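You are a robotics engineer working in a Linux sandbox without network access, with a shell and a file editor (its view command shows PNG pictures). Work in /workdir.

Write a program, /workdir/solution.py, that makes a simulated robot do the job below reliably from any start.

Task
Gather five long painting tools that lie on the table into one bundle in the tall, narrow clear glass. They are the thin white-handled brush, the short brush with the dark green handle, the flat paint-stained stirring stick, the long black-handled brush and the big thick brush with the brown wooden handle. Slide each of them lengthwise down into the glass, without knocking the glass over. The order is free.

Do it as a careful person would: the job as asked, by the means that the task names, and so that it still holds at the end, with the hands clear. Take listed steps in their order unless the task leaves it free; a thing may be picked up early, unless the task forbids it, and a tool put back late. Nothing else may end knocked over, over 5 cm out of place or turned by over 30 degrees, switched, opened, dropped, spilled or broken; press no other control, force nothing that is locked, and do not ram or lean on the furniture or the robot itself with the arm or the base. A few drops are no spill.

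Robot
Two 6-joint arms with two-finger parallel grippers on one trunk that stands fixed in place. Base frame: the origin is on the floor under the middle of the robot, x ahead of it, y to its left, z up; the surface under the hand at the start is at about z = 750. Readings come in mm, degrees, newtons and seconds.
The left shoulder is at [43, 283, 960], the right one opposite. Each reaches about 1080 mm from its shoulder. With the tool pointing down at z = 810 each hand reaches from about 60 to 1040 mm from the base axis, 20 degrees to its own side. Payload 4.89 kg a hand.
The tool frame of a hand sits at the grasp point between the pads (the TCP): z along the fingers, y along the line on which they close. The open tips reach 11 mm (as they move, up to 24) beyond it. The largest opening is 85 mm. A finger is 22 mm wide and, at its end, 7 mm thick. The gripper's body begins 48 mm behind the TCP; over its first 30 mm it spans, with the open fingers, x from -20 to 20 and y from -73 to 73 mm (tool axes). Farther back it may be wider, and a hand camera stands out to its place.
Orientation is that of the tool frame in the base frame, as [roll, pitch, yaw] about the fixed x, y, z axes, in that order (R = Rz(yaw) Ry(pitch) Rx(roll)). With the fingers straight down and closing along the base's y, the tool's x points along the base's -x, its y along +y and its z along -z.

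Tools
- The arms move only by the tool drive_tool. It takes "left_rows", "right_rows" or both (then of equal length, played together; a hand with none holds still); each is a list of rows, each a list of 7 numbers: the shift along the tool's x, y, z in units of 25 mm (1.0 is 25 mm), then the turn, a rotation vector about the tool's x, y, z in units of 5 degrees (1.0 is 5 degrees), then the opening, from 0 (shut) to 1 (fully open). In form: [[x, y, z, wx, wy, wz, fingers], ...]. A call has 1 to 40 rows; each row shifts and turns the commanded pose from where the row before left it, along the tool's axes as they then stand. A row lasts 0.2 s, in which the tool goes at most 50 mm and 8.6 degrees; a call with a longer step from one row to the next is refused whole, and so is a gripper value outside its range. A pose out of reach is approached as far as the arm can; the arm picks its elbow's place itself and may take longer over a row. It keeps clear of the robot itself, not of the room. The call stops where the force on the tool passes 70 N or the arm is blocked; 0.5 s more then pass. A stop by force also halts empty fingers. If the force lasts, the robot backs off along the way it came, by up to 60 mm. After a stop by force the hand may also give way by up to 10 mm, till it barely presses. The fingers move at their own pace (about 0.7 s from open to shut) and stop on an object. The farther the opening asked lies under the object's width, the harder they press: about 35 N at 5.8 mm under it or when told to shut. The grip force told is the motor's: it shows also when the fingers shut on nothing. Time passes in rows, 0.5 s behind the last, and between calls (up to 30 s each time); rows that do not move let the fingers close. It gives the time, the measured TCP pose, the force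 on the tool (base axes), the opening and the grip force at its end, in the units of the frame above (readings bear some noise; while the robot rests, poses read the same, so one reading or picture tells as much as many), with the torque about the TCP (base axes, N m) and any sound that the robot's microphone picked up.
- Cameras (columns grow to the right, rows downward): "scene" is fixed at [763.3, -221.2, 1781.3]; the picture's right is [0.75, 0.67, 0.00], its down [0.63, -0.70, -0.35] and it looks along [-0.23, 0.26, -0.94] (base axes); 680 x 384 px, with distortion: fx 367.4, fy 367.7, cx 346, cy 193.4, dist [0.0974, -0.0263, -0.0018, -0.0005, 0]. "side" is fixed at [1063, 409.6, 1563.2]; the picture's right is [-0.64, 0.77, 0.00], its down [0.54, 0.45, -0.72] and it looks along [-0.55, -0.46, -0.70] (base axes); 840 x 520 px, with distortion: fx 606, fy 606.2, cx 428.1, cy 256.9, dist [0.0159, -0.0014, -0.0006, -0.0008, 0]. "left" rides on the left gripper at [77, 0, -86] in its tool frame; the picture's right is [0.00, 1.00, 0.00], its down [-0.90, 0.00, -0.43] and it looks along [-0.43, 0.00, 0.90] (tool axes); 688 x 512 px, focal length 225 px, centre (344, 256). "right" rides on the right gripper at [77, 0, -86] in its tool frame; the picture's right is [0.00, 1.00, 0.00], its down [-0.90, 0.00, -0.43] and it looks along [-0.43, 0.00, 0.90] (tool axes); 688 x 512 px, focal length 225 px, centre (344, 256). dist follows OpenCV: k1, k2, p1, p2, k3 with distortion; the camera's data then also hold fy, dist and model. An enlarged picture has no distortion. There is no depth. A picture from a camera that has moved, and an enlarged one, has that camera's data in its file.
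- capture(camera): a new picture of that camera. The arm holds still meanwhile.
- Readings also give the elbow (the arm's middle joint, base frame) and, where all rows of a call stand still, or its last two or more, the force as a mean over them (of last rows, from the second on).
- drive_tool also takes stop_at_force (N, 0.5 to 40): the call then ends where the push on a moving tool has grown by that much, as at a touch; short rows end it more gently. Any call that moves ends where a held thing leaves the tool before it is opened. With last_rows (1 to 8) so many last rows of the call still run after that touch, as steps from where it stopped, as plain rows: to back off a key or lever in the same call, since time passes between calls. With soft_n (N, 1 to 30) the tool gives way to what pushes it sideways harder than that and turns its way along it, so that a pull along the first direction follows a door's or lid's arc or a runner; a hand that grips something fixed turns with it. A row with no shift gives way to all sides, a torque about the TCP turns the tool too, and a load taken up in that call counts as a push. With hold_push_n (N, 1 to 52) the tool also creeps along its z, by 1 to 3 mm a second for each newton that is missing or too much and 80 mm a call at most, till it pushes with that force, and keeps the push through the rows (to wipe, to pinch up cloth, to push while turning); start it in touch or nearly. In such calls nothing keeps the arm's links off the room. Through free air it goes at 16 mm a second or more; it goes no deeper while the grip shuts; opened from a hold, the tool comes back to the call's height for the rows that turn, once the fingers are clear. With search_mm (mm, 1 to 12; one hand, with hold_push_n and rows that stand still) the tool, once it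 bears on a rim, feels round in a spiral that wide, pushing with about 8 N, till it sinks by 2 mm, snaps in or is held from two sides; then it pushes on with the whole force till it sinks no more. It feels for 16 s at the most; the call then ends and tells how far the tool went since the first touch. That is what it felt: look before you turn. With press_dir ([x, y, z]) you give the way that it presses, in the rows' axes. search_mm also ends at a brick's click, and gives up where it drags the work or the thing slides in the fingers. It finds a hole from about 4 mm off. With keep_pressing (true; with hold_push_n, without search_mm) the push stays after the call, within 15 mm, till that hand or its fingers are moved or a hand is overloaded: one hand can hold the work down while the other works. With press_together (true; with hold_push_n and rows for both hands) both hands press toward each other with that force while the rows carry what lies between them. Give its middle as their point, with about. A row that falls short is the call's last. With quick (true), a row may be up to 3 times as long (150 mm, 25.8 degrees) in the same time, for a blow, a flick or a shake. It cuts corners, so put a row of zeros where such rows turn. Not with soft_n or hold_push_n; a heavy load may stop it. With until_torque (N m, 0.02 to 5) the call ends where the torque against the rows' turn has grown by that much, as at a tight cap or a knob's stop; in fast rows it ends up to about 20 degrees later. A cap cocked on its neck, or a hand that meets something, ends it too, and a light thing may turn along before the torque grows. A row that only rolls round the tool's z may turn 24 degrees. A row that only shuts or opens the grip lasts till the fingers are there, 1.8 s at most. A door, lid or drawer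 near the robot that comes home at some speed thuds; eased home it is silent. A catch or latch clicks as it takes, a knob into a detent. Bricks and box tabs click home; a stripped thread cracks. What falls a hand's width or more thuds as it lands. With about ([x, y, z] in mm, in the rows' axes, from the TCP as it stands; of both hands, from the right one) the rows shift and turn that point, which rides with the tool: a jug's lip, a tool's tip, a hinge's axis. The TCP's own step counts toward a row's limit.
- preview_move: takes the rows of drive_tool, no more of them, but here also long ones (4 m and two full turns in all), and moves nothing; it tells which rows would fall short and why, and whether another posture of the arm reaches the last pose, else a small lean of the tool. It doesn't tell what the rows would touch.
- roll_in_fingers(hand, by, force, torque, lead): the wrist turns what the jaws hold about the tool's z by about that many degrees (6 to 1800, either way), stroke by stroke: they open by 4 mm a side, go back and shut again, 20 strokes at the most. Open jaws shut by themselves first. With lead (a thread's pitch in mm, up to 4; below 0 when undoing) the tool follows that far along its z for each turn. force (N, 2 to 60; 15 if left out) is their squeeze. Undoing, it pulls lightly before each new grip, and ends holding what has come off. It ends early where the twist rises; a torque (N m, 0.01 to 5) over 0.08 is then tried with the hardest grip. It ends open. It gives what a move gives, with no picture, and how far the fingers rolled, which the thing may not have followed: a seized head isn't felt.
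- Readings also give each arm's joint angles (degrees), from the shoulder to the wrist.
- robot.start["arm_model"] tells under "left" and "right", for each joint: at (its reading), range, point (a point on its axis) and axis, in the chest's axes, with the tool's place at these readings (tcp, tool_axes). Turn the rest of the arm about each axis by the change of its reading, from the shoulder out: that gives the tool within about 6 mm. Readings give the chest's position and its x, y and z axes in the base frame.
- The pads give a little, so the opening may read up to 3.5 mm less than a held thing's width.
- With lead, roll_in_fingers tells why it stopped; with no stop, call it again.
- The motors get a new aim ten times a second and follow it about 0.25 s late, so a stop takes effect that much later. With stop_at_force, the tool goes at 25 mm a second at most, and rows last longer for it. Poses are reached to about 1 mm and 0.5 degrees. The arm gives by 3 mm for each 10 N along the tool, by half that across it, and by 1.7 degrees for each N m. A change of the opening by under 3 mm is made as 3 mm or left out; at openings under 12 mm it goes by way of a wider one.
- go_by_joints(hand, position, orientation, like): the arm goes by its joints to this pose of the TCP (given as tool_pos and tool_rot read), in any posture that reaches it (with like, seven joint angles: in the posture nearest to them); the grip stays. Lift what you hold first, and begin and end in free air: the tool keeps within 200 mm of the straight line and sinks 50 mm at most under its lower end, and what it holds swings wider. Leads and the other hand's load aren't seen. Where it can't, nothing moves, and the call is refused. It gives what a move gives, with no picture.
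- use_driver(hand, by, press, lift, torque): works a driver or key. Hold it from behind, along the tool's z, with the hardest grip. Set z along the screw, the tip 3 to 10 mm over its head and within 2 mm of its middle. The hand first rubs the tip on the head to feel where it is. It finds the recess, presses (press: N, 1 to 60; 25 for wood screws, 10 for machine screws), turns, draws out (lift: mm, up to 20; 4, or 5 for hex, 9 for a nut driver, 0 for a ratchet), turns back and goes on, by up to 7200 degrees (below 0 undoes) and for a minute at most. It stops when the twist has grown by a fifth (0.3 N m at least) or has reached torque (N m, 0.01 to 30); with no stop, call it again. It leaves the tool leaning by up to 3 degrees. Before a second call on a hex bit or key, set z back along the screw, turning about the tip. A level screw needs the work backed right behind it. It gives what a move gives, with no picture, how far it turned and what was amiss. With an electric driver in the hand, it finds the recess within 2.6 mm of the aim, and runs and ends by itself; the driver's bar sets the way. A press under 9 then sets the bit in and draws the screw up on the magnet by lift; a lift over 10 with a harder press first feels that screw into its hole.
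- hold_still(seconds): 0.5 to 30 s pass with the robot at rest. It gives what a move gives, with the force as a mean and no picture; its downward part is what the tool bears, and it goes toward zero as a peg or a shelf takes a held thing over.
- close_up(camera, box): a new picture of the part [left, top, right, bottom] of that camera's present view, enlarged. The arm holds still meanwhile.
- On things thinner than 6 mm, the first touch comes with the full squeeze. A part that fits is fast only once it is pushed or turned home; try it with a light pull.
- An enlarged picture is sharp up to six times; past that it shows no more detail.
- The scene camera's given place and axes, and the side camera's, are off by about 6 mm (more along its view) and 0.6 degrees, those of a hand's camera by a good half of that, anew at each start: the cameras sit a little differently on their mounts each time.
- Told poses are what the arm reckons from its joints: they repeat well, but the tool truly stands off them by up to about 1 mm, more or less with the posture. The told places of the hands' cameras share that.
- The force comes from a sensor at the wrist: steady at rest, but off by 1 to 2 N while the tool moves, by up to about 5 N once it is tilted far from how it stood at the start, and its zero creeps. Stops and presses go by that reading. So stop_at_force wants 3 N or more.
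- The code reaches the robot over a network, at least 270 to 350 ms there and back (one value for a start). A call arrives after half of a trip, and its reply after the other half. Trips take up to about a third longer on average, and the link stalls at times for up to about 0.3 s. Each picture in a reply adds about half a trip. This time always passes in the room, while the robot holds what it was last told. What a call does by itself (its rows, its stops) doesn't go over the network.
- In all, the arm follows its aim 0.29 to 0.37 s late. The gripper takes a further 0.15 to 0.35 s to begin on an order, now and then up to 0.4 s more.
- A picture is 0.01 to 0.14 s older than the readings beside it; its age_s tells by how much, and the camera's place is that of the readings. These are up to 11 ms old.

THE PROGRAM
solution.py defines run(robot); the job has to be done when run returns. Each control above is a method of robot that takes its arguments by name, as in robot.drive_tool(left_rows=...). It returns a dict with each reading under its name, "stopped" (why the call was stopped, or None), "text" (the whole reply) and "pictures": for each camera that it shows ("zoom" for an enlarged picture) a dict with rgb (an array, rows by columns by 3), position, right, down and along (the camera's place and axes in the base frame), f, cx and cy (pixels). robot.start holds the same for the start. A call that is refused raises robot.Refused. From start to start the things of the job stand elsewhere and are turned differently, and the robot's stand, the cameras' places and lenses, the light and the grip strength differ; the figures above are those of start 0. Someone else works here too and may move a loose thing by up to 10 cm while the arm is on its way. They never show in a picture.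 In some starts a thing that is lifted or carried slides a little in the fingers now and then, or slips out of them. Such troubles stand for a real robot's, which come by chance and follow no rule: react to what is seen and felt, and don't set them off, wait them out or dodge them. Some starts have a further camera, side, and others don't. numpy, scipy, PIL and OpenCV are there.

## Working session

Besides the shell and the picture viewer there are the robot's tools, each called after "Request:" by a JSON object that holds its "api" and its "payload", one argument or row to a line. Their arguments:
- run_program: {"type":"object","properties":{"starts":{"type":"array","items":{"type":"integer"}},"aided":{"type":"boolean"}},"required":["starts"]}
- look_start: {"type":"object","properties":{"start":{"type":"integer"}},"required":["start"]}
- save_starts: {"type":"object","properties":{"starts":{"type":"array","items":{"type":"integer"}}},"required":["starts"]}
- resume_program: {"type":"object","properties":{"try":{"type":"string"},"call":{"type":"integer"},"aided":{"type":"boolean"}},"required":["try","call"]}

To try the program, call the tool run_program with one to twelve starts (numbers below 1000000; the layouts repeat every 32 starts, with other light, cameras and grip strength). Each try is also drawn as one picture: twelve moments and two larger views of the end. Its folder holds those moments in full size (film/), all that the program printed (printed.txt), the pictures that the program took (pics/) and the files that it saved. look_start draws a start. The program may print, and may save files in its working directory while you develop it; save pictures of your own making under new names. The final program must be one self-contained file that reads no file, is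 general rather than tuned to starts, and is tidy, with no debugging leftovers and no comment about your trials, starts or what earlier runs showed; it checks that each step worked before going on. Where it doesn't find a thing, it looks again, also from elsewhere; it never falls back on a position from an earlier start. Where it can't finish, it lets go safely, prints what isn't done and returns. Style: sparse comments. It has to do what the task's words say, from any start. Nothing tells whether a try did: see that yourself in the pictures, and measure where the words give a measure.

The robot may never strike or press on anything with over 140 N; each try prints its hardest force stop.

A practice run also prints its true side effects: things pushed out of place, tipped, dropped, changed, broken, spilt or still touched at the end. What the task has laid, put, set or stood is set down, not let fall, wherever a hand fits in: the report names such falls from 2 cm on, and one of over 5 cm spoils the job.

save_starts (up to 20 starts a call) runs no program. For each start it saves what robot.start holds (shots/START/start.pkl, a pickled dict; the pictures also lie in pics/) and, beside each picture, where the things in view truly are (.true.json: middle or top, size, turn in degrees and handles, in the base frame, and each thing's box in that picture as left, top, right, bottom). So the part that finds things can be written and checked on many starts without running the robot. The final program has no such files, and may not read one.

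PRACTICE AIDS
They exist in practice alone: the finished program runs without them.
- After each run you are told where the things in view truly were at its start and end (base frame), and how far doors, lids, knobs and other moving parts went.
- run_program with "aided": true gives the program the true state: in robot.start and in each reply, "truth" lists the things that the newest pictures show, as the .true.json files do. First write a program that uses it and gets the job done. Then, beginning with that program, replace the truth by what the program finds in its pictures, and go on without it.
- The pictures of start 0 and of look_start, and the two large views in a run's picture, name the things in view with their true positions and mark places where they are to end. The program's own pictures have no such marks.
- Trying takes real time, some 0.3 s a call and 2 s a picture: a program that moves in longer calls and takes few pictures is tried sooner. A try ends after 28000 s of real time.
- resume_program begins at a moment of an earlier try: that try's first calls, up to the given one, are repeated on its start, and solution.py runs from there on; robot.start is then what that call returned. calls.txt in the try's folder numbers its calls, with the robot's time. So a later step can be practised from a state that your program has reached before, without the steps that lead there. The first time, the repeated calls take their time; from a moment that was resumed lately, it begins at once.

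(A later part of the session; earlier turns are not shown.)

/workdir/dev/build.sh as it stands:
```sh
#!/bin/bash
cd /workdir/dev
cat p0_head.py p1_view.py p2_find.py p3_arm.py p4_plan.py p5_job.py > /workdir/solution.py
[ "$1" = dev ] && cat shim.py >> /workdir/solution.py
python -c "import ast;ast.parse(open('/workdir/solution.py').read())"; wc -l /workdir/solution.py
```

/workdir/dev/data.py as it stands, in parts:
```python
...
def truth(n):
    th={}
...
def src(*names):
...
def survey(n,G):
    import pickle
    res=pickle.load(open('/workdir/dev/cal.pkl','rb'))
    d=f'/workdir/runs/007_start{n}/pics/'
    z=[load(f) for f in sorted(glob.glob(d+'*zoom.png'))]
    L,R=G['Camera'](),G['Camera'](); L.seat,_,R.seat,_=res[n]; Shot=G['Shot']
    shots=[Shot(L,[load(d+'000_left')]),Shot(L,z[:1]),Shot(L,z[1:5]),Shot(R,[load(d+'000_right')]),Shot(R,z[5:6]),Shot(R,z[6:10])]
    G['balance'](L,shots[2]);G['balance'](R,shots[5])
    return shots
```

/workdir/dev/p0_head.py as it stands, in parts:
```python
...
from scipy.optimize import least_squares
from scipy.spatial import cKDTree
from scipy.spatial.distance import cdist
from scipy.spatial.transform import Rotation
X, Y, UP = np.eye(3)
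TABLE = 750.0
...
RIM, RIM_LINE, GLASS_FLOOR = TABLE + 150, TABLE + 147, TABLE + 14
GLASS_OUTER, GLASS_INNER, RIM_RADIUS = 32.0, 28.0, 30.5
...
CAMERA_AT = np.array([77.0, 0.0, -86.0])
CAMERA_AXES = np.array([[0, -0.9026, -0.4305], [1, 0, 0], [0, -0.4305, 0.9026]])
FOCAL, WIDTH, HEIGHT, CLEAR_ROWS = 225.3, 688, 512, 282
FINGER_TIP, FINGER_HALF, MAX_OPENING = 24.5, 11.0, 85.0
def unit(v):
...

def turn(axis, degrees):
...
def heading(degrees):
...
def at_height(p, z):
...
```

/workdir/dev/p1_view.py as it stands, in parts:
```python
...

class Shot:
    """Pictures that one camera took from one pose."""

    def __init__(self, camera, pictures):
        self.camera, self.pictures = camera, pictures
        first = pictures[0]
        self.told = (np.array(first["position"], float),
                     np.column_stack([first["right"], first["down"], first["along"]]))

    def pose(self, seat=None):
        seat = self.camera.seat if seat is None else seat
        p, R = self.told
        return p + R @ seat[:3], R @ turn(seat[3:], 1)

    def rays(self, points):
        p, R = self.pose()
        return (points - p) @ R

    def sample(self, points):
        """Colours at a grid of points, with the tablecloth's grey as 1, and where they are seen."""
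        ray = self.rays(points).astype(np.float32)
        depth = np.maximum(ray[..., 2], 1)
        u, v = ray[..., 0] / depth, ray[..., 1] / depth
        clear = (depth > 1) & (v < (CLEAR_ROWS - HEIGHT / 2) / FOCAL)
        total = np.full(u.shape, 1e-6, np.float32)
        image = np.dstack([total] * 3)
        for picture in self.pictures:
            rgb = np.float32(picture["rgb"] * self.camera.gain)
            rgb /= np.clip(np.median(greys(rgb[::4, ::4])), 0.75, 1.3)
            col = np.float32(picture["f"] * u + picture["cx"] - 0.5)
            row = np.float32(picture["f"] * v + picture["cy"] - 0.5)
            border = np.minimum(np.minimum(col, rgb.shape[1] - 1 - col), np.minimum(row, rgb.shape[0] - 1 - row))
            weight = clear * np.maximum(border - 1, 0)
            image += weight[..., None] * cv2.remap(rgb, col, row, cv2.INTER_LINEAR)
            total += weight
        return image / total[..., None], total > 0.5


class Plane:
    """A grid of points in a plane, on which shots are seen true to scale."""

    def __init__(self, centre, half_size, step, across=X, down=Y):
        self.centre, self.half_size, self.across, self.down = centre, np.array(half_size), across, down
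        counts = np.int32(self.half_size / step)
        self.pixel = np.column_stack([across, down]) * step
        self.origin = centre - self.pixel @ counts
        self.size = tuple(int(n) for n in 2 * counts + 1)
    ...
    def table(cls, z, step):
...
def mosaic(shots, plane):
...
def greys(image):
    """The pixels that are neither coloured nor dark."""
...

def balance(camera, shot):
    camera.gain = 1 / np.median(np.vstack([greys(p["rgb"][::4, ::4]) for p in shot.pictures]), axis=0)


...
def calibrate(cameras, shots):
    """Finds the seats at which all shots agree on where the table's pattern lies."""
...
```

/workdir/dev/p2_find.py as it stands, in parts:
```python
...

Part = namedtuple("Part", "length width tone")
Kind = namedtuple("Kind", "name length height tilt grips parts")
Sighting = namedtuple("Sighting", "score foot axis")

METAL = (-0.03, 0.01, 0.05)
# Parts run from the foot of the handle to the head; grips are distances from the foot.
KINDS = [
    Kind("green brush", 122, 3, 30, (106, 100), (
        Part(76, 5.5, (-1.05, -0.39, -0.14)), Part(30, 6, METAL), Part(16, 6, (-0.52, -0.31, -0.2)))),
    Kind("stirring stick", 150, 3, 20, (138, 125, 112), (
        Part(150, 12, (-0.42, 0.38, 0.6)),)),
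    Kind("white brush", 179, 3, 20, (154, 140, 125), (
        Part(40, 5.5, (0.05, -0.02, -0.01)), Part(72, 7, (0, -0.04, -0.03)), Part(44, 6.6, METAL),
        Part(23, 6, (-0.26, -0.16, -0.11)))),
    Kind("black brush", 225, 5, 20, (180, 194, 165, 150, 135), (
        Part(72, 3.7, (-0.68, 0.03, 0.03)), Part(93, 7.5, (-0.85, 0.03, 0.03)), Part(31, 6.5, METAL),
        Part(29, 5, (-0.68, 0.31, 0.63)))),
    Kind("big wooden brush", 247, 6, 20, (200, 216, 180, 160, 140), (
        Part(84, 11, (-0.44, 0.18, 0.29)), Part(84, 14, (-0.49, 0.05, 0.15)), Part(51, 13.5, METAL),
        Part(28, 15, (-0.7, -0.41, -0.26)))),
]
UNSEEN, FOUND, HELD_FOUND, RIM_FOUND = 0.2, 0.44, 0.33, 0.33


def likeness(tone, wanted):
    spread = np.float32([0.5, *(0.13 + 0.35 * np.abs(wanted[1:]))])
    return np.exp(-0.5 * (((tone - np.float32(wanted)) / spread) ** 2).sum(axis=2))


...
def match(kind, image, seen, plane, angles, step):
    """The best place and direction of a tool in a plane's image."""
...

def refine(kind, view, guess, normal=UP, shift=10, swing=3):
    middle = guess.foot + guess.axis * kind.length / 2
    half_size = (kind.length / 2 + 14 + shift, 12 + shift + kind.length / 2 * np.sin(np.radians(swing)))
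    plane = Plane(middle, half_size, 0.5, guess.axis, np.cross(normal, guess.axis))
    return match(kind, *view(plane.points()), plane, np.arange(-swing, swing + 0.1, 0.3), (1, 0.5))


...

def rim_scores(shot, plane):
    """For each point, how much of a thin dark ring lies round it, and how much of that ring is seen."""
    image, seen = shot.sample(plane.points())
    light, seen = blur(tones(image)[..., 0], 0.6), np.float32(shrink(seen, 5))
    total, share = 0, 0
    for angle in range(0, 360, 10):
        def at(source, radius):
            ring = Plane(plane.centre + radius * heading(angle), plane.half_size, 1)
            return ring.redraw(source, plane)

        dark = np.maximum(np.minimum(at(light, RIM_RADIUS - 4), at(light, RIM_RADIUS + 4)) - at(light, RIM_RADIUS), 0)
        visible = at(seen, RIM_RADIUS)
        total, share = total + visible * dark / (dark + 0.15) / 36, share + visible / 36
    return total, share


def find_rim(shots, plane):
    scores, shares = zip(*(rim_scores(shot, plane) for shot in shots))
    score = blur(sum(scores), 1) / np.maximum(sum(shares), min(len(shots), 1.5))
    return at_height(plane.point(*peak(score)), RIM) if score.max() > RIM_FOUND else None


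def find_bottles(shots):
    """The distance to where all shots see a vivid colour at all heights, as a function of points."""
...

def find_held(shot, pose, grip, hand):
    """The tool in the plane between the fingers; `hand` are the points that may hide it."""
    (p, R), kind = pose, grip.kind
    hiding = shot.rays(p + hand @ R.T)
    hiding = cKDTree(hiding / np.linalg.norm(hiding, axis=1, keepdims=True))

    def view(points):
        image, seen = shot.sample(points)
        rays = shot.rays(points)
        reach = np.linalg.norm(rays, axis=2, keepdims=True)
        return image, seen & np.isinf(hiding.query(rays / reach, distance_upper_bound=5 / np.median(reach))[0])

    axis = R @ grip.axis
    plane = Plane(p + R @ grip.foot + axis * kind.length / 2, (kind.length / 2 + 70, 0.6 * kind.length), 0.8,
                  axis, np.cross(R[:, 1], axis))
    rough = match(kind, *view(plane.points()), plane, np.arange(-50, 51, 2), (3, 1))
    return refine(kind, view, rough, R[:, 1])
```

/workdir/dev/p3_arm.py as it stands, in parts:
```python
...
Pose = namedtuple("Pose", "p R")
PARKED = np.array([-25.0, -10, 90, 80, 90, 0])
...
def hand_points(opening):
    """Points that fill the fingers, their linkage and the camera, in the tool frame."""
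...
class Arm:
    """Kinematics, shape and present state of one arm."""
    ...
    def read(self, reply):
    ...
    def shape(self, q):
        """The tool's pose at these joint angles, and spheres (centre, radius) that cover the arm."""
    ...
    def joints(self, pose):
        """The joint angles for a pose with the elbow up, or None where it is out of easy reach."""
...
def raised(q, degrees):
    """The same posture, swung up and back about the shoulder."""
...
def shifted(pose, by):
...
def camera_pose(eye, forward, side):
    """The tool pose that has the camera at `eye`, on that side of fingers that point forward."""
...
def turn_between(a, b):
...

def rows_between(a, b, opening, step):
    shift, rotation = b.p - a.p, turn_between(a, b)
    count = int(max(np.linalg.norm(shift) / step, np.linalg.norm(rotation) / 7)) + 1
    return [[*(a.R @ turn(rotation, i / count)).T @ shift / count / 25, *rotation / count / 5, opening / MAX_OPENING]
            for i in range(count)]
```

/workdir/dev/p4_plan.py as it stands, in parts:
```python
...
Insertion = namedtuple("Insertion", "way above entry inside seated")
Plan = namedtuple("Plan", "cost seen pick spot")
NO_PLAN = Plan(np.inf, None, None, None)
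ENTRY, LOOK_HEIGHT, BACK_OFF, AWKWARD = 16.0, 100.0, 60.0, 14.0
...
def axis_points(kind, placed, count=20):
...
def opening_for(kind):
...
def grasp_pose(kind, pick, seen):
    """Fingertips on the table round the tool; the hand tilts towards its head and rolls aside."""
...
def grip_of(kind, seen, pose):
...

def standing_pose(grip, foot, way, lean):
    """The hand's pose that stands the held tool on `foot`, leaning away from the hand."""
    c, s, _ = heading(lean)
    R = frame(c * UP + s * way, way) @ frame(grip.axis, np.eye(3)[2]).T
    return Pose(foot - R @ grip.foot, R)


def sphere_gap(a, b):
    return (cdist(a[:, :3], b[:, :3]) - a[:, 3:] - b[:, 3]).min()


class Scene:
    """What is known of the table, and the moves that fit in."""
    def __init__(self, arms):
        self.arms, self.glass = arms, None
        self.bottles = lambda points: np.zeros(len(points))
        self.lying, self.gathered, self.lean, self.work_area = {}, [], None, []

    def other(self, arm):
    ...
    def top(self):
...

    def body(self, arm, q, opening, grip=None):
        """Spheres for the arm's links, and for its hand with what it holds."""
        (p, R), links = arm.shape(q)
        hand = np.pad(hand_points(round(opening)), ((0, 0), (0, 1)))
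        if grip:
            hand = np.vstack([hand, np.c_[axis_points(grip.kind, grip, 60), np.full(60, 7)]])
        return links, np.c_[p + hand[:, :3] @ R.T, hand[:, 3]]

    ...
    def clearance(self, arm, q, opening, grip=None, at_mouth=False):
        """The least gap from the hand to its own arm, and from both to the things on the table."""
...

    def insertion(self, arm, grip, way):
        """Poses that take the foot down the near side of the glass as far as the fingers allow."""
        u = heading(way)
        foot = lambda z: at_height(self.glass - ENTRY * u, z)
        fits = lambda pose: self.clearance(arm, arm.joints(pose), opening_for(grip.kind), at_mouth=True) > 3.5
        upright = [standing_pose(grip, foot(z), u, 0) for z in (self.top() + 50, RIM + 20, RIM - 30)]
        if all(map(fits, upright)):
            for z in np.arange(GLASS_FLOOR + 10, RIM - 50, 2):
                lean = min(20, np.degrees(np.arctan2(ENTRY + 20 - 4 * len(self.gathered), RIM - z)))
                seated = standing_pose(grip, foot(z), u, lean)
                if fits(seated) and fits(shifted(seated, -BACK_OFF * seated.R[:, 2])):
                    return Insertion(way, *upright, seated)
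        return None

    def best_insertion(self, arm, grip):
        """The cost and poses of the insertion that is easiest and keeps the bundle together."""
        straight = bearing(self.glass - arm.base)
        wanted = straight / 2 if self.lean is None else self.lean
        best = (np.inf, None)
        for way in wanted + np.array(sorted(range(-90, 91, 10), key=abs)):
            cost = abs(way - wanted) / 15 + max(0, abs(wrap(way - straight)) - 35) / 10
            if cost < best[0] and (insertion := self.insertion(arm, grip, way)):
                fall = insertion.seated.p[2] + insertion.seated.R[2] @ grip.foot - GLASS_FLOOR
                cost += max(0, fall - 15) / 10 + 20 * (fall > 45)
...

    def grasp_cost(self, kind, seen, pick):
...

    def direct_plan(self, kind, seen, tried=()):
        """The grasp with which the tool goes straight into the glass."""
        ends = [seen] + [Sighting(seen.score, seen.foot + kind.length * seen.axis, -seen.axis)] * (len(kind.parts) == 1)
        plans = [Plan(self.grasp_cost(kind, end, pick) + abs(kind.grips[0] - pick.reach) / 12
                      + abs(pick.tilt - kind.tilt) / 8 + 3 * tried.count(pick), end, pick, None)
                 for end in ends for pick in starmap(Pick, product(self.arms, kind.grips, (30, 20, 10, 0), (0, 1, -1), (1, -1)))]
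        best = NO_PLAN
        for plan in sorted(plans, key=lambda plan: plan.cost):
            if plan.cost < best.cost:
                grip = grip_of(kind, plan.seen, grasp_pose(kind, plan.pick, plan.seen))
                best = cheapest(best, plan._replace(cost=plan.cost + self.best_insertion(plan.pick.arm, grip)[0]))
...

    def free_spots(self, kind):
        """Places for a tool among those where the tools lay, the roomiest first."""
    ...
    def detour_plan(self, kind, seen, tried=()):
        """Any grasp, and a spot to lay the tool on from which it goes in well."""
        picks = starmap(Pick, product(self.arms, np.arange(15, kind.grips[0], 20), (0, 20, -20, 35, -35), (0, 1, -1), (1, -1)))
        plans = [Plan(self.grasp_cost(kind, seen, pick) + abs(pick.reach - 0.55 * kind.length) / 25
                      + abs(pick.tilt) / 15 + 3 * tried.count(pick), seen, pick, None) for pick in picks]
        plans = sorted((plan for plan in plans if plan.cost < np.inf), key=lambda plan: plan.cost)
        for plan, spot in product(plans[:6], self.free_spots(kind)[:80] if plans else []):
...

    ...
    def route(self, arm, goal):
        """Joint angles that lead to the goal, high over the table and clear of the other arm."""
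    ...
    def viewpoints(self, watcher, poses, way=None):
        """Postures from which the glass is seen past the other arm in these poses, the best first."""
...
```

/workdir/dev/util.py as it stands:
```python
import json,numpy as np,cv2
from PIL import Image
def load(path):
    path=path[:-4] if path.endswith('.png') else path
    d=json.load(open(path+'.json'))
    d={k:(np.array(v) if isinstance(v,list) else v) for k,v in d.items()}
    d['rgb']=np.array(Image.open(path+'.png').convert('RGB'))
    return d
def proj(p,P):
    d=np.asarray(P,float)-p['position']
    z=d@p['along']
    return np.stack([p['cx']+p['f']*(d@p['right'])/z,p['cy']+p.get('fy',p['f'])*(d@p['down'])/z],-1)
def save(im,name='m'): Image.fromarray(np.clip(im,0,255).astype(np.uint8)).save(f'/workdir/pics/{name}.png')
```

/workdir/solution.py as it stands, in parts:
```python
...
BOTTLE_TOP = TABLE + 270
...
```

View /workdir/pics/m.png

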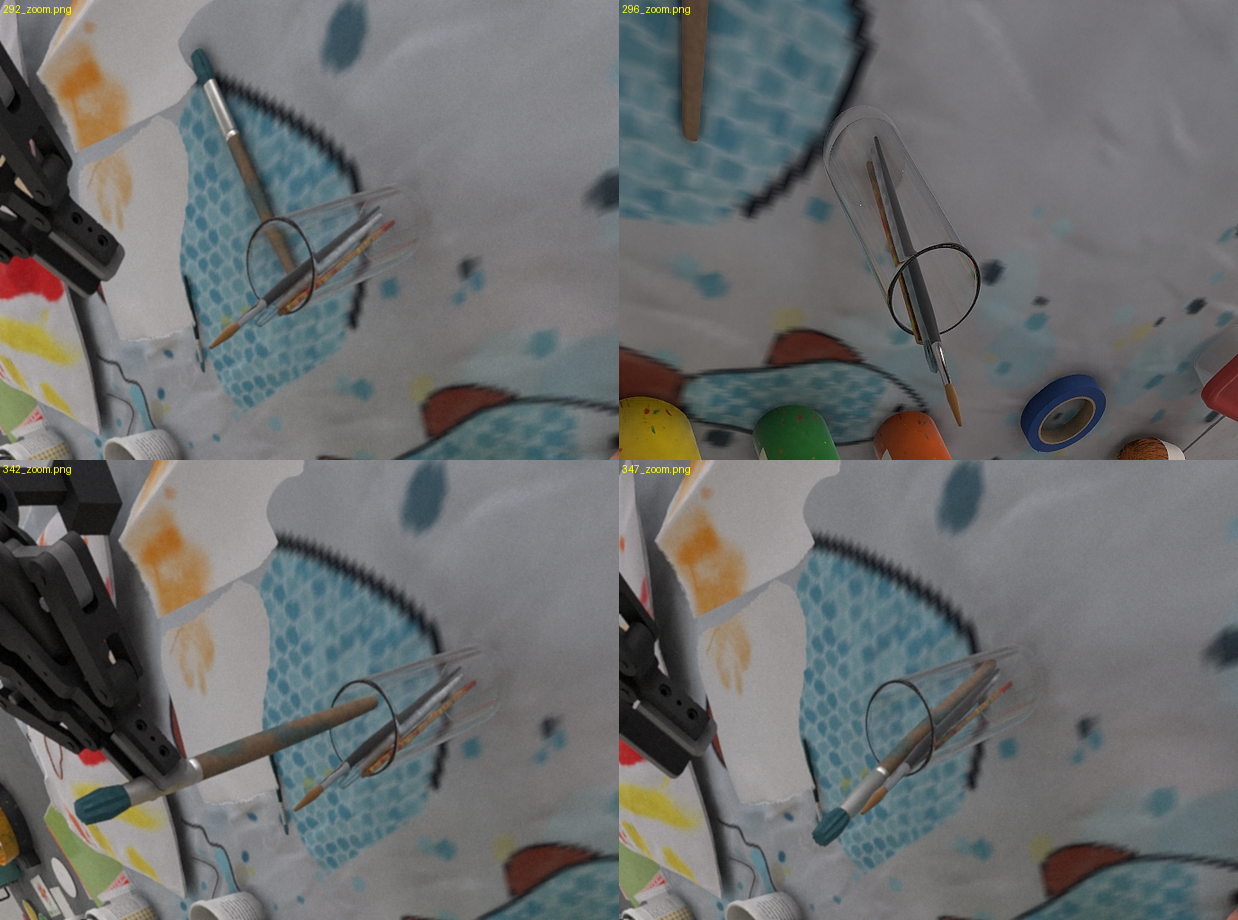

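```bash
cd /workdir/dev && mkdir -p old && cp p?_*.py shim.py old/ && python - <<'E'
import re
def sub(f,a,b):
    s=open(f).read(); assert s.count(a)==1,(f,a,s.count(a)); open(f,'w').write(s.replace(a,b))
def between(f,a,b,new):
    s=open(f).read(); i=s.index(a); j=s.index(b,i) if b else len(s); open(f,'w').write(s[:i]+new+s[j:])
sub('p0_head.py','from scipy.spatial import cKDTree\n','')
between('p1_view.py','class Shot:','class Plane:','''class Shot:
    """Pictures that one camera took from one pose."""

    def __init__(self, camera, pictures, screens=np.empty((0, 4))):
        self.camera, self.pictures, self.screens = camera, pictures, screens
        first = pictures[0]
        self.told = (np.array(first["position"], float),
                     np.column_stack([first["right"], first["down"], first["along"]]))

    def past(self, spheres):
        """The same shot, without what these spheres (centre, radius) cover."""
        return Shot(self.camera, self.pictures, spheres)

    def pose(self, seat=None):
        seat = self.camera.seat if seat is None else seat
        p, R = self.told
        return p + R @ seat[:3], R @ turn(seat[3:], 1)

    def rays(self, points):
        p, R = self.pose()
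        return (points - p) @ R

    def weights(self, picture):
        """Each pixel's distance from the border, the camera's own fingers and the screens."""
        f, centre = picture["f"], (picture["cx"], picture["cy"])
        clear = np.zeros(picture["rgb"].shape[:2], np.uint8)
        clear[1:-1, 1:-1] = 1
        clear[max(0, int(centre[1] + f * (CLEAR_ROWS - HEIGHT / 2) / FOCAL)):] = 0
        for ray, radius in zip(self.rays(self.screens[:, :3]), self.screens[:, 3]):
            if ray[2] > radius + 10:
                spot = np.int32(f * ray[:2] / ray[2] + centre).tolist()
                cv2.circle(clear, spot, int(f * radius / ray[2]) + 1, 0, -1)
        return cv2.distanceTransform(clear, cv2.DIST_L1, 3)

    def sample(self, points):
        """Colours at a grid of points, with the tablecloth's grey as 1, and where they are seen."""
        ray = self.rays(points).astype(np.float32)
        depth = np.maximum(ray[..., 2], 1)
        total = np.full(depth.shape, 1e-6, np.float32)
        image = np.dstack([total] * 3)
        for picture in self.pictures:
            rgb = np.float32(picture["rgb"] * self.camera.gain)
            rgb /= np.clip(np.median(greys(rgb[::4, ::4])), 0.75, 1.3)
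            col = np.float32(picture["f"] * ray[..., 0] / depth + picture["cx"] - 0.5)
            row = np.float32(picture["f"] * ray[..., 1] / depth + picture["cy"] - 0.5)
            weight = (depth > 1) * cv2.remap(self.weights(picture), col, row, cv2.INTER_NEAREST)
            image += weight[..., None] * cv2.remap(rgb, col, row, cv2.INTER_LINEAR)
            total += weight
        return image / total[..., None], total > 0.5


''')
between('p2_find.py','Part = namedtuple','def likeness','''Part = namedtuple("Part", "length width tone")
Kind = namedtuple("Kind", "name length height sure tilt grips parts")
Sighting = namedtuple("Sighting", "score foot axis")

METAL = (-0.03, 0.01, 0.05)
# Parts run from the foot of the handle to the head, grips are distances from the foot, and a match
# counts from the score `sure` on. Shorter tools go in first, so that the hand stays above the bundle.
KINDS = [
    Kind("green brush", 122, 3, 0.34, 30, (106, 100), (
        Part(76, 5.5, (-1.05, -0.39, -0.14)), Part(30, 6, METAL), Part(16, 6, (-0.52, -0.31, -0.2)))),
    Kind("stirring stick", 150, 3, 0.43, 10, (142, 130, 115), (
        Part(150, 12, (-0.42, 0.38, 0.6)),)),
    Kind("white brush", 179, 3, 0.46, 10, (150, 138, 125), (
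        Part(40, 5.5, (0.05, -0.02, -0.01)), Part(72, 7, (0, -0.04, -0.03)), Part(44, 6.6, METAL),
        Part(23, 6, (-0.26, -0.16, -0.11)))),
    Kind("black brush", 225, 5, 0.36, 10, (175, 190, 162, 150, 135), (
        Part(72, 3.7, (-0.68, 0.03, 0.03)), Part(93, 7.5, (-0.85, 0.03, 0.03)), Part(31, 6.5, METAL),
        Part(29, 5, (-0.68, 0.31, 0.63)))),
    Kind("big wooden brush", 247, 6, 0.44, 20, (195, 212, 178, 160, 140), (
        Part(84, 11, (-0.44, 0.18, 0.29)), Part(84, 14, (-0.49, 0.05, 0.15)), Part(51, 13.5, METAL),
        Part(28, 15, (-0.7, -0.41, -0.26)))),
]
UNSEEN, EXPECTED, HELD_SURE, RIM_SURE = 0.2, 0.05, 0.3, 0.33


''')
between('p2_find.py','def refine','def rim_scores','''def plane_round(kind, guess, normal, shift, swing, step):
    """The piece of a plane in which a tool lies if it is shifted and swung this far from a guess."""
    half_size = (kind.length / 2 + 14 + shift, 12 + shift + kind.length / 2 * np.sin(np.radians(swing)))
    return Plane(guess.foot + guess.axis * kind.length / 2, half_size, step, guess.axis, np.cross(normal, guess.axis))


def refine(kind, shot, guess, normal=UP):
    plane = plane_round(kind, guess, normal, 10, 3, 0.5)
    return match(kind, *shot.sample(plane.points()), plane, np.arange(-3, 3.1, 0.3), (1, 0.5))


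def find_lying(kind, shots, plane):
    rough = match(kind, *mosaic(shots, plane), plane, np.arange(0, 360, 2.5), (5, 1.4))
    return max((refine(kind, shot, rough) for shot in shots), key=lambda found: found.score)


def find_raised(kind, shot, guess, normal, shift, swing):
    plane = plane_round(kind, guess, normal, shift, swing, 0.8)
    rough = match(kind, *shot.sample(plane.points()), plane, np.arange(-swing, swing + 1, 2), (3, 1))
    return refine(kind, shot, rough, normal)


def find_standing(kind, shot, glass):
    upright = Sighting(0.0, at_height(glass, GLASS_FLOOR), UP)
    return find_raised(kind, shot, upright, unit(at_height(shot.pose()[0] - glass, 0)), 15, 20)


''')
sub('p2_find.py','RIM_FOUND else','RIM_SURE else')
s=open('p2_find.py').read(); open('p2_find.py','w').write(s[:s.index('\n\ndef find_held')])
s=open('p3_arm.py').read()
s=s.replace('def rows_between','''def nearest_between(a, b, point):
    way = b.p - a.p
    share = np.clip((point - a.p) @ way / max(way @ way, 1e-9), 0, 1)
    return Pose(a.p + share * way, a.R @ turn(turn_between(a, b), share))


def rows_between''')
open('p3_arm.py','w').write(s)

sub('p4_plan.py','def standing_pose','''def held_at(grip, pose):
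    return Sighting(1.0, pose.p + pose.R @ grip.foot, pose.R @ grip.axis)


def standing_pose''')
sub('p4_plan.py','''def sphere_gap''','''def shunned(pick, tried):
    """A cost that grows with each failure of this grasp or this arm."""
    return 0.6 * len(tried) * sum((pick == other) + (pick.arm is other.arm) for other in tried)


def sphere_gap''')
sub('p4_plan.py','''        self.lying, self.gathered, self.lean, self.work_area = {}, [], None, []
''','''        self.lying, self.gathered, self.work_area = {}, [], []
        self.worker = self.lean = None
''')
sub('p4_plan.py','''    def body(self''','''    def bundle(self):
        """Spheres that cover the tools in the glass."""
        return np.reshape([(*at_height(self.glass, z), GLASS_INNER + 0.3 * max(z - RIM, 0))
                           for z in np.arange(self.top(), GLASS_FLOOR, -15) if self.gathered], (-1, 4))

    def body(self''')
between('p4_plan.py','    def insertion(','    def best_insertion','''    def insertion(self, arm, grip, way):
        """Poses that take the foot down the near side of the glass as far as the fingers allow."""
        def pose(aside, z, lean=0):
            return standing_pose(grip, at_height(self.glass - aside * heading(way), z), heading(way), lean)

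        def fits(*poses):
            return all(self.clearance(arm, arm.joints(p), opening_for(grip.kind), at_mouth=True) > 3.5 for p in poses)

        upright = [pose(ENTRY, z) for z in (self.top() + 50, RIM + 20, RIM - 30)]
        if not fits(*upright):
            return None
        near = GLASS_INNER - 4 - grip.kind.parts[0].width / 2
        far = GLASS_INNER - 8 - 6.5 * sum(GLASS_FLOOR + kind.length > RIM for kind in self.gathered)
        for z, lean in product(np.arange(GLASS_FLOOR + 10, RIM - 50, 2), (20, 14, 10, 6)):
            if (RIM - z) * np.tan(np.radians(lean)) < near + far:
                seated = pose(near, z, lean)
                if fits(seated, backed_off(seated)):
                    return Insertion(way, *upright, seated)
        return None

''')
sub('p4_plan.py','''def shunned(''','''def backed_off(pose):
    return shifted(pose, -BACK_OFF * pose.R[:, 2])


def shunned(''')
sub('p4_plan.py','fall = insertion.seated.p[2] + insertion.seated.R[2] @ grip.foot - GLASS_FLOOR','fall = held_at(grip, insertion.seated).foot[2] - GLASS_FLOOR')
between('p4_plan.py','    def direct_plan','        best = NO_PLAN','''    def direct_plan(self, kind, seen, tried=()):
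        """The grasp with which the tool goes straight into the glass."""
        ends = [seen]
        if len(kind.parts) == 1:
            ends.append(Sighting(seen.score, seen.foot + kind.length * seen.axis, -seen.axis))
        picks = starmap(Pick, product(self.arms, kind.grips, (30, 20, 10, 0), (0, 1, -1), (1, -1)))
        plans = [Plan(self.grasp_cost(kind, end, pick) + abs(kind.grips[0] - pick.reach) / 12
                      + abs(pick.tilt - kind.tilt) / 8 + (self.other(pick.arm) is self.worker) + shunned(pick, tried),
                      end, pick, None) for end, pick in product(ends, picks)]
''')
between('p4_plan.py','        picks = starmap(Pick, product(self.arms, np.arange','        plans = sorted((plan','''        reaches = np.arange(15, kind.grips[0], 20)
        picks = starmap(Pick, product(self.arms, reaches, (0, 20, -20, 35, -35), (0, 1, -1), (1, -1)))
        plans = [Plan(self.grasp_cost(kind, seen, pick) + abs(pick.reach - 0.55 * kind.length) / 25
                      + abs(pick.tilt) / 15 + shunned(pick, tried), seen, pick, None) for pick in picks]
''')
E
cat > p5_job.py <<'E'


# ---------------------------------------------------------------- the job

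TILES = [(left, top, left + 229, top + 170) for left in (117, 342) for top in (0, 110)]
SURVEY_SHIFTS = [(0, 0), (-100, 90), (90, -50)]
ATTEMPTS = 6


class Trouble(Exception):
    """A step did not work."""


class Job:
    def __init__(self, robot):
        self.robot = robot
        self.arms = [Arm(name, robot.start) for name in ("left", "right")]
        self.scene = Scene(self.arms)
        self.glass_stands = False

    # ---- moving

    def drive(self, arm, poses, opening=None, step=40, rest=1, **options):
        """Moves the hand through the poses and tells whether it arrived."""
        arm.opening = arm.opening if opening is None else opening
        legs = list(zip([arm.aim, *poses], poses))
        rows = [row for a, b in legs for row in rows_between(a, b, arm.opening, step)]
        rows = np.array(rows + [[0] * 6 + [arm.opening / MAX_OPENING]] * rest, float).tolist()
        for first in range(0, len(rows), 40):
            reply = self.robot.drive_tool(**{f"{arm.name}_rows": rows[first:first + 40]}, **options)
            arm.read(reply)
            if reply["stopped"]:
                break
        goal, distance = [arm.aim, *poses][-1], lambda pose: np.linalg.norm(pose.p - arm.pose.p)
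        arrived = not reply["stopped"] and distance(goal) < 5 and np.linalg.norm(turn_between(arm.pose, goal)) < 2.5
        if reply["stopped"] and "stop_at_force" in options:
            arm.aim = min((nearest_between(a, b, arm.pose.p) for a, b in legs), key=distance)
        else:
            arm.aim = goal if arrived else arm.pose
        if arm.grip and arm.width < 2.5:
            kind, arm.grip = arm.grip.kind, None
            raise Trouble(f"the {kind.name} slipped out of the fingers")
        return arrived

    def travel(self, arm, goal, opening=None):
        if opening is None and np.abs(goal - arm.q).max() < 1.5:
            return
        path, other = self.scene.route(arm, goal), self.scene.other(arm)
        if path is None and (aside := self.scene.route(other, PARKED)) is not None:
            self.drive(other, [other.shape(q)[0] for q in aside])
            path = self.scene.route(arm, goal)
        if path is None or not self.drive(arm, [arm.shape(q)[0] for q in path], opening):
            raise Trouble(f"the {arm.name} arm found no free way")

    def rise(self, arm):
        """Lifts the hand straight up, as far as it reaches, out of the things on the table."""
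        low = min(arm.aim.p[2], held_at(arm.grip, arm.aim).foot[2] if arm.grip else np.inf)
        for height in np.arange(self.scene.top() + 60 - low, 0, -30):
            if arm.joints(shifted(arm.aim, height * UP)) is not None:
                self.drive(arm, [shifted(arm.aim, height * UP)])
                return

    # ---- looking

    def zoom(self, arm, boxes):
        replies = [self.robot.close_up(camera=arm.name, box=[int(n) for n in box]) for box in boxes]
        return Shot(arm.camera, [reply["pictures"]["zoom"] for reply in replies])

    def look(self, arm, points):
        """An enlarged picture of the part of the hand camera's view that holds these points."""
        p, R = arm.pose
        rays = (points - p - R @ CAMERA_AT) @ R @ CAMERA_AXES
        pixels = FOCAL * rays[:, :2] / np.maximum(rays[:, 2:], 1) + (WIDTH / 2, HEIGHT / 2)
        low, high = np.clip([pixels.min(axis=0) - 10, pixels.max(axis=0) + 10], 0, (WIDTH, CLEAR_ROWS))
        size = max(0.2, *(high - low) / (WIDTH, HEIGHT)) * np.array([WIDTH, HEIGHT])
        corner = np.clip((low + high - size) / 2, 0, (WIDTH, HEIGHT) - size)
        return self.zoom(arm, [(*corner, *corner + size)])

    def aim_camera(self, arm, eye, forward, side):
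        self.travel(arm, arm.joints(camera_pose(np.array(eye), forward, side)))

    def overviews(self, dx=0, dy=0):
        for arm in self.arms:
            self.aim_camera(arm, (590 + dx, 70 + (130 + dy) * arm.side, 1300), -UP, -arm.side * Y)
        return [self.zoom(arm, TILES) for arm in self.arms]

    def first_survey(self):
        shots = [Shot(arm.camera, [self.robot.start["pictures"][arm.name]]) for arm in self.arms]
        for arm in self.arms:
            self.aim_camera(arm, (570, 70 + 190 * arm.side, 1170), -UP, heading(180 - 60 * arm.side))
            shots.append(self.zoom(arm, [(159, 5, 529, 280)]))
            self.aim_camera(arm, (630, 70 + 130 * arm.side, 1250), 0.6 * X - UP, -X)
            shots.append(self.zoom(arm, [(104, 0, 584, 357)]))
        overviews = self.overviews()
        for shot in overviews:
            balance(shot)
        calibrate([arm.camera for arm in self.arms], shots + overviews)
        self.scene.bottles = find_bottles(shots + overviews)
        self.note_glass(shots + overviews, Plane.table(RIM_LINE, 1))
        self.note_lying(KINDS, overviews)

    def note_glass(self, shots, plane):
        rim = find_rim(shots, plane)
        self.glass_stands = rim is not None
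        if self.glass_stands:
            self.scene.glass = rim
        return self.glass_stands

    def note_lying(self, kinds, shots):
        shots = [shot.past(self.scene.bundle()) for shot in shots]
        for kind in kinds:
            seen = find_lying(kind, shots, Plane.table(TABLE + kind.height, 1))
            if seen.score > kind.sure:
                self.scene.lying[kind] = seen
                self.scene.work_area += list(axis_points(kind, seen, 2))

    def seek(self, kind):
        """Looks over the table from one place after another until the tool and the glass are found."""
        for shift in SURVEY_SHIFTS:
            if kind in self.scene.lying and self.glass_stands:
                break
            shots = self.overviews(*shift)
            self.note_glass(shots, Plane.table(RIM_LINE, 1))
            self.note_lying({kind, *self.scene.lying}, shots)
        return kind in self.scene.lying

    def post_watcher(self, arm, poses, way=None, skip=0):
        watcher = self.scene.other(arm)
        goals = self.scene.viewpoints(watcher, poses, way)
        goals = goals[skip:] + goals[:skip]
        if not goals:
            raise Trouble("there is no place to watch the glass from")
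        self.travel(watcher, next((q for q in goals[:4] if self.scene.route(watcher, q) is not None), goals[0]))

    def views(self, arm, poses, way=None):
        """Shots of the glass and this arm's load by the other arm's camera, from one place after another."""
        for skip in (0, 3, 5):
            self.post_watcher(arm, poses, way, skip)
            glass, reach = self.scene.glass, 130 + 25 * skip
            points = [glass + reach * heading(angle) for angle in range(0, 360, 45)]
            points += [at_height(glass, z) for z in (TABLE, self.scene.top() + 30)]
            if way is not None:
                points += list(axis_points(arm.grip.kind, held_at(arm.grip, arm.pose), 2))
            shot = self.look(self.scene.other(arm), np.array(points))
            if self.note_glass([shot], Plane(at_height(glass, RIM_LINE), (reach + 20, reach + 20), 1)):
                yield shot
        if not self.glass_stands:
            raise Trouble("the glass is not to be seen")

    def measure_grip(self, arm, shot):
        kind, (p, R) = arm.grip.kind, arm.pose
        hand = np.pad(p + hand_points(round(arm.width)) @ R.T, ((0, 0), (0, 1)), constant_values=5)
        seen = find_raised(kind, shot.past(hand), held_at(arm.grip, arm.pose), R[:, 1], 45, 50)
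        grip = grip_of(kind, seen, arm.pose)
        between_pads = np.linalg.norm(axis_points(kind, grip, 100) - (0, 0, 14), axis=1).min() < 18
        if seen.score > HELD_SURE and between_pads:
            arm.grip = grip
        return arm.grip is grip

    def look_again(self, arm, kind, seen):
        """The tool as the hand that hovers over it sees it now."""
        near = refine(kind, self.look(arm, axis_points(kind, seen)), seen)
        if near.score > kind.sure - EXPECTED and np.linalg.norm(near.foot - seen.foot) < 8:
            return near
        around = Plane(seen.foot + seen.axis * kind.length / 2, (kind.length / 2 + 130,) * 2, 1)
        shot = self.look(arm, around.points()[::40, ::40].reshape(-1, 3))
        found = find_lying(kind, [shot.past(self.scene.bundle())], around)
        return found if found.score > kind.sure else None

    # ---- handling

    def approach(self, arm, pose, opening=None):
        """Brings the hand over a pose on the table, checking on the way where the glass stands."""
        hover = shifted(pose, LOOK_HEIGHT * UP)
        low = high = arm.joints(hover)
        while arm.shape(high)[0].p[2] < self.scene.top() + 70:
            high = raised(high, 4)
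        poses = [pose, hover, arm.shape(high)[0]]
        self.post_watcher(arm, poses)
        for goal, fingers in ((high, opening), (low, None)):
            self.travel(arm, goal, fingers)
            next(self.views(arm, poses))
            if min(self.scene.clearance(arm, arm.joints(p), arm.opening) for p in poses[:2]) < 3:
                raise Trouble("the glass stands in the way")

    def touch_down(self, arm, pose):
        """Sets the fingertips lightly on the table."""
        self.drive(arm, [shifted(pose, LOOK_HEIGHT * UP), shifted(pose, 15 * UP)], rest=0)
        for force in (3, 5):
            self.drive(arm, [shifted(pose, -3 * UP)], step=1.5, rest=0, stop_at_force=force)
            if arm.pose.p[2] < pose.p[2] + 2.5:
                break
        self.drive(arm, [Pose(at_height(pose.p, arm.pose.p[2] - 1.5), pose.R)], rest=0)

    def take(self, kind, plan):
        scene, pick, arm = self.scene, plan.pick, plan.pick.arm
        scene.worker = arm
        self.approach(arm, grasp_pose(kind, pick, plan.seen), opening_for(kind))
        seen = self.look_again(arm, kind, plan.seen)
        del scene.lying[kind]
        if seen is None:
            raise Trouble(f"the {kind.name} is no longer in its place")
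        if np.abs(axis_points(kind, seen, 2) - axis_points(kind, plan.seen, 2)).max() > 10:
            scene.lying[kind] = seen
            raise Trouble(f"the {kind.name} has been moved")
        pose = grasp_pose(kind, pick, seen)
        self.touch_down(arm, pose)
        self.drive(arm, [], opening=0, rest=5)
        if not 2.5 < arm.width < opening_for(kind) - 5:
            raise Trouble(f"the fingers missed the {kind.name}")
        arm.grip = grip_of(kind, seen, pose)
        self.drive(arm, [shifted(arm.aim, 20 * UP)], step=8, rest=0)
        self.drive(arm, [shifted(pose, LOOK_HEIGHT * UP)], step=25)

    def let_go(self, arm):
        kind, arm.grip = arm.grip.kind, None
        self.drive(arm, [], opening=opening_for(kind), rest=6)

    def lay_down(self, pick, spot):
        arm, kind = pick.arm, pick.arm.grip.kind
        pose = grasp_pose(kind, pick, spot)
        self.travel(arm, arm.joints(shifted(pose, LOOK_HEIGHT * UP)))
        self.touch_down(arm, pose)
        self.let_go(arm)
        self.scene.lying[kind] = spot
        self.drive(arm, [shifted(pose, LOOK_HEIGHT * UP)], step=25)

    def line_up(self, arm, insertion):
        """Lowers the foot into the mouth in stages, each after a fresh look; None if it strays."""
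        scene, way = self.scene, insertion.way
        for _ in range(6):
            in_mouth = held_at(arm.grip, arm.pose).foot[2] < RIM
            if not any(self.measure_grip(arm, shot) or in_mouth for shot in self.views(arm, insertion[1:], way)):
                raise Trouble(f"the {arm.grip.kind.name} is not to be seen in the fingers")
            foot, insertion = held_at(arm.grip, arm.pose).foot, scene.insertion(arm, arm.grip, way)
            miss, high = np.hypot(*(foot - scene.glass + ENTRY * heading(way))[:2]), foot[2] > scene.top() + 35
            if insertion is None or miss > (60 if high else 10):
                return None
            if in_mouth:
                return insertion
            poses = [insertion.above] * bool(high and miss > 8) + [insertion.entry]
            poses += [insertion.inside] * bool(not high and miss < 4)
            if not self.drive(arm, poses, step=20, stop_at_force=5):
                return None
        return None

    def slide_in(self, arm):
        """Carries the tool to the glass and lowers it until the fingers can go no deeper."""
        for _ in range(4):
            insertion = self.scene.best_insertion(arm, arm.grip)[1]
            if insertion is None:
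                break
            self.post_watcher(arm, insertion[1:], insertion.way)
            self.travel(arm, arm.joints(insertion.above))
            if insertion := self.line_up(arm, insertion):
                self.scene.lean = insertion.way
                self.drive(arm, [insertion.inside, insertion.seated], step=4, rest=0, stop_at_force=4)
                if held_at(arm.grip, arm.pose).foot[2] < max(held_at(arm.grip, insertion.seated).foot[2] + 8,
                                                             GLASS_FLOOR + 35):
                    return
                self.drive(arm, [insertion.inside], step=8, rest=0)
                self.scene.lean += 25
            self.rise(arm)
        raise Trouble(f"the {arm.grip.kind.name} could not be slid into the glass")

    def insert(self, arm):
        scene, kind = self.scene, arm.grip.kind
        try:
            self.slide_in(arm)
            self.let_go(arm)
        except Trouble:
            slipped_over_glass = not arm.grip and np.hypot(*(arm.pose.p - scene.glass)[:2]) < 80
            if not slipped_over_glass:
                raise
        scene.gathered.append(kind)
        self.drive(arm, [backed_off(arm.aim)], step=12, rest=0)
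        self.rise(arm)
        stands = any(find_standing(kind, shot, scene.glass).score > kind.sure - EXPECTED
                     for shot in self.views(arm, [arm.aim]))
        if not stands and self.seek(kind):
            scene.gathered.remove(kind)
            raise Trouble(f"the {kind.name} lies beside the glass")

    def recover(self, plan):
        """Lays back what a hand still holds, and lifts the hands off the table."""
        for arm in self.arms:
            if arm.grip:
                kind = arm.grip.kind
                self.rise(arm)
                for spot in [plan.seen, *self.scene.free_spots(kind)]:
                    if self.scene.grasp_cost(kind, spot, plan.pick) < np.inf:
                        self.lay_down(plan.pick, spot)
                        break
            self.free_hand(arm)

    def free_hand(self, arm):
        if arm.grip:
            self.drive(arm, [Pose(at_height(arm.aim.p, TABLE), arm.aim.R)], step=5, rest=0, stop_at_force=3)
            self.let_go(arm)
        elif arm.opening == 0:
            self.drive(arm, [], opening=arm.width + 16, rest=4)
        self.rise(arm)

    def gather(self, kind):
        tried, plan = [], None
        for _ in range(ATTEMPTS):
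            try:
                if plan:
                    self.recover(plan)
                if kind in self.scene.gathered or not self.seek(kind) or not self.glass_stands:
                    return
                plan = self.scene.plan(kind, tried)
                if plan is NO_PLAN:
                    return
                self.take(kind, plan)
                if not plan.spot:
                    return self.insert(plan.pick.arm)
                self.approach(plan.pick.arm, grasp_pose(kind, plan.pick, plan.spot))
                self.lay_down(plan.pick, plan.spot)
            except Trouble as trouble:
                print(f"Trying again: {trouble}.")
                tried += [plan.pick] if plan else []
        if plan:
            self.recover(plan)

    def gather_all(self):
        self.first_survey()
        for kind in 2 * KINDS:
            self.gather(kind)
            if not self.glass_stands:
                raise Trouble("the glass is not seen standing")

    def withdraw(self):
        for arm in self.arms:
            self.free_hand(arm)
        for arm in self.arms:
            self.travel(arm, PARKED)


def run(robot):
    job = Job(robot)
    for step in (job.gather_all, job.withdraw):
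        try:
            step()
        except (Trouble, robot.Refused) as error:
            print(f"Stopped: {error}.")
    missing = [kind.name for kind in KINDS if kind not in job.scene.gathered or not job.glass_stands]
    print(f"Not done: {', '.join(missing)}." if missing else "All five tools stand in the glass.")
E
python - <<'E'
s=open('/workdir/dev/p1_view.py').read()
a='''def balance(camera, shot):
    camera.gain = 1 /'''
assert a in s
open('/workdir/dev/p1_view.py','w').write(s.replace(a,'''def balance(shot):
    shot.camera.gain = 1 /'''))
E
sed -i "s/G\['balance'\](L,shots\[2\]);G\['balance'\](R,shots\[5\])/G['balance'](shots[2]);G['balance'](shots[5])/" data.py
./build.sh; awk 'length>120{print FILENAME": "FNR}' ../solution.py
```

```text
1075 /workdir/solution.py
../solution.py: 707
```

```bash
cd /workdir/dev && sed -n 707p ../solution.py; cat > fake.py <<'E'
"""Kinematic stand-in for the robot: tests planning and the job's logic with perfect eyes."""
from data import *
import pickle
cv2.setNumThreads(1)
exec(src('p0_head','p1_view','p2_find','p3_arm','p4_plan','p5_job'))
KN=dict(zip([k.name for k in KINDS],['green brush','stirring stick','white brush','art brush','big wooden brush']))
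class Fake:
    Refused=KeyError
    def __init__(s,n,noisy):
        s.rng=np.random.default_rng(n); s.noisy=noisy
        s.start=pickle.load(open(f'/workdir/shots/{n%32}/start.pkl','rb')); T=truth(n)
        s.arms={h:Arm(h,s.start) for h in('left','right')}
        for a in s.arms.values(): a.limits=np.array([(-170,170),(-95,112),(2,164),(-66,273),(-170,170),(-175,175)]); a.cmd=a.pose
        o=np.array(T['green brush']['centre'][:2])-[720,-203]; s.o=o
        s.B=np.array([(930,275),(960,140),(990,5),(1020,-130)])+o
        s.glass=at_height(T['tall glass']['centre'],RIM); s.ly={}; s.inside={}; s.t=0; s.ev=[]; s.zmax=0; s.pics=0
        for k in KINDS:
            t=T[KN[k.name]]; b=heading(t['yaw']); s.ly[k]=Sighting(1,np.array(t['centre'])-b*k.length/2,b)
    def bottles(s,P): return np.maximum(cdist(P[:,:2],s.B).min(1)-42,0)
    def free(s,k,c,r):
        for _ in range(200):
            b=heading(s.rng.uniform(0,360)); v=Sighting(1,at_height(c+s.rng.uniform(0,r)*heading(s.rng.uniform(0,360)),TABLE+k.height)-b*k.length/2,b); P=axis_points(k,v,60)
            if np.hypot(*(P-s.glass)[:,:2].T).min()>40 and s.bottles(P).min()>8 and all(cdist(P,axis_points(j,w,60)).min()>12 for j,w in s.ly.items() if j is not k): return v
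            r+=1
    def drive_tool(s,stop_at_force=None,**k):
        (key,rows),=k.items(); a=s.arms[key[:-5]]; stopped=None; assert 1<=len(rows)<=40
        for r in rows:
            r=np.array(r); assert np.linalg.norm(r[:3])*25<50 and np.linalg.norm(r[3:6])*5<8.6 and 0<=r[6]<=1
            a.cmd=Pose(a.cmd.p+a.cmd.R@r[:3]*25,a.cmd.R@turn(r[3:6],5)); a.pose=a.cmd
            s.t+=max(.2,np.linalg.norm(r[:3]) if stop_at_force else 0)
            q=a.joints(a.pose)
            if q is None or np.abs(q-a.q).max()>40: s.ev.append('IK!%s'%(q if q is None else np.int32(q-a.q)))
            if q is not None: a.q=q
            H=a.pose.p+hand_points(round(a.width))@a.pose.R.T
            if H[:,2].min()<TABLE-.3:
                a.pose=shifted(a.pose,UP*(TABLE-.3-H[:,2].min()))
                if stop_at_force: stopped='force'; a.cmd=a.pose; break
            off=np.hypot(*(H-s.glass)[:,:2].T)
            if ((H[:,2]<RIM)&(abs(off-30)<2)).any(): s.ev.append('GLASS!')
            if ((H[:,2]<BOTTLE_TOP)&(s.bottles(H)<=0)).any(): s.ev.append('BOTTLE!')
            if r[6]==0 and a.width>16:
                a.width=0; tip=a.pose.p+a.pose.R[:,2]*20
                for j,v in list(s.ly.items()):
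                    if cdist([tip],axis_points(j,v,99)).min()<9: a.grip=grip_of(j,s.ly.pop(j),a.pose); a.width=j.parts[min(1,len(j.parts)-1)].width; break
            elif r[6]>0:
                a.width=r[6]*85
                if a.grip:
                    v=held_at(a.grip,a.pose); j=a.grip.kind; a.grip=None
                    if j is KINDS[1] and v.axis[2]<-.5: v=Sighting(1,v.foot+150*v.axis,-v.axis)
                    if v.axis[2]>.5: s.inside[j]=v; s.ev.append('%s:%s f%d'%(j.name[:3],a.name[0],v.foot[2]-764))
                    else: s.ly[j]=v; s.ev.append('laid '+j.name[:3])
            if a.grip:
                v=held_at(a.grip,a.pose); s.zmax=max(s.zmax,v.foot[2])
                if s.noisy and v.foot[2]>920 and s.rng.random()<.006:
                    j=a.grip.kind; a.grip=None; a.width=0; s.ly[j]=s.free(j,v.foot,120); s.ev.append('slip '+j.name[:3]); stopped='left'; break
        s.t+=1.2
        if s.noisy and s.ly and s.rng.random()<.015 and min(b.pose.p[2] for b in s.arms.values())>1000:
            j=list(s.ly)[0]; s.ly[j]=s.free(j,s.ly[j].foot+s.ly[j].axis*j.length/2,100); s.ev.append('moved '+j.name[:3])
        out={'stopped':stopped}
        for h,b in s.arms.items():
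            out.update({h+'_tool_pos':b.pose.p,h+'_tool_rot':Rotation.from_matrix(b.pose.R).as_euler('xyz',degrees=True),h+'_joint angles':np.insert(b.q,2,0),h+'_gripper_width':b.width})
        return out
    def close_up(s,camera,box):
        s.pics+=1
        return {'pictures':{'zoom':s.start['pictures'][camera]}}
NONE=Sighting(0,np.zeros(3),X)
balance=calibrate=lambda *a:None
find_bottles=lambda shots:F.bottles
find_rim=lambda shots,plane:F.glass.copy()
def find_lying(k,shots,plane): return F.ly.get(k,NONE)
def refine(k,shot,g):
    v=F.ly.get(k,NONE)
    return Sighting(1,v.foot+k.length*v.axis,-v.axis) if k is KINDS[1] and v.axis@g.axis<0 else v
def find_raised(k,shot,g,*a): return g
def find_standing(k,*a): return F.inside.get(k,NONE)
import warnings; warnings.simplefilter('ignore')
if __name__=='__main__':
  noisy=sys.argv[1]=='n'
  for n in map(int,sys.argv[2:]):
    F=Fake(n,noisy); t0=time.time(); P=print
    def print(*a,**k): F.ev.append('<%s>'%a[0])
    try: run(F)
    except Exception as e:
        import traceback; F.ev.append('EXC '+traceback.format_exc()[-400:])
    print=P
    ev=[e for i,e in enumerate(F.ev) if (i==0 or e!=F.ev[i-1]) and 'All five' not in e and 'slipped' not in e and 'been moved' not in e]
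    print(n,'OK' if len(F.inside)==5 else 'FAIL','t%d pics%d zmax%d cpu%d'%(F.t,F.pics,F.zmax,time.time()-t0),*ev,flush=True)
E
export OMP_NUM_THREADS=1 OPENBLAS_NUM_THREADS=1; (python fake.py q $(seq 0 2 31) > /tmp/f0.txt & python fake.py q $(seq 1 2 31) > /tmp/f1.txt; wait); sort -n /tmp/f0.txt /tmp/f1.txt
```

```text
            gaps = np.array([min(self.clearance(arm, q, arm.opening, grip), 3 * (self.apart(arm, q, other.q, grip) - 25))
Still running in the background as job /tmp/bash_jobs.1000/43efdd91cdf4 (pid 3463).
```

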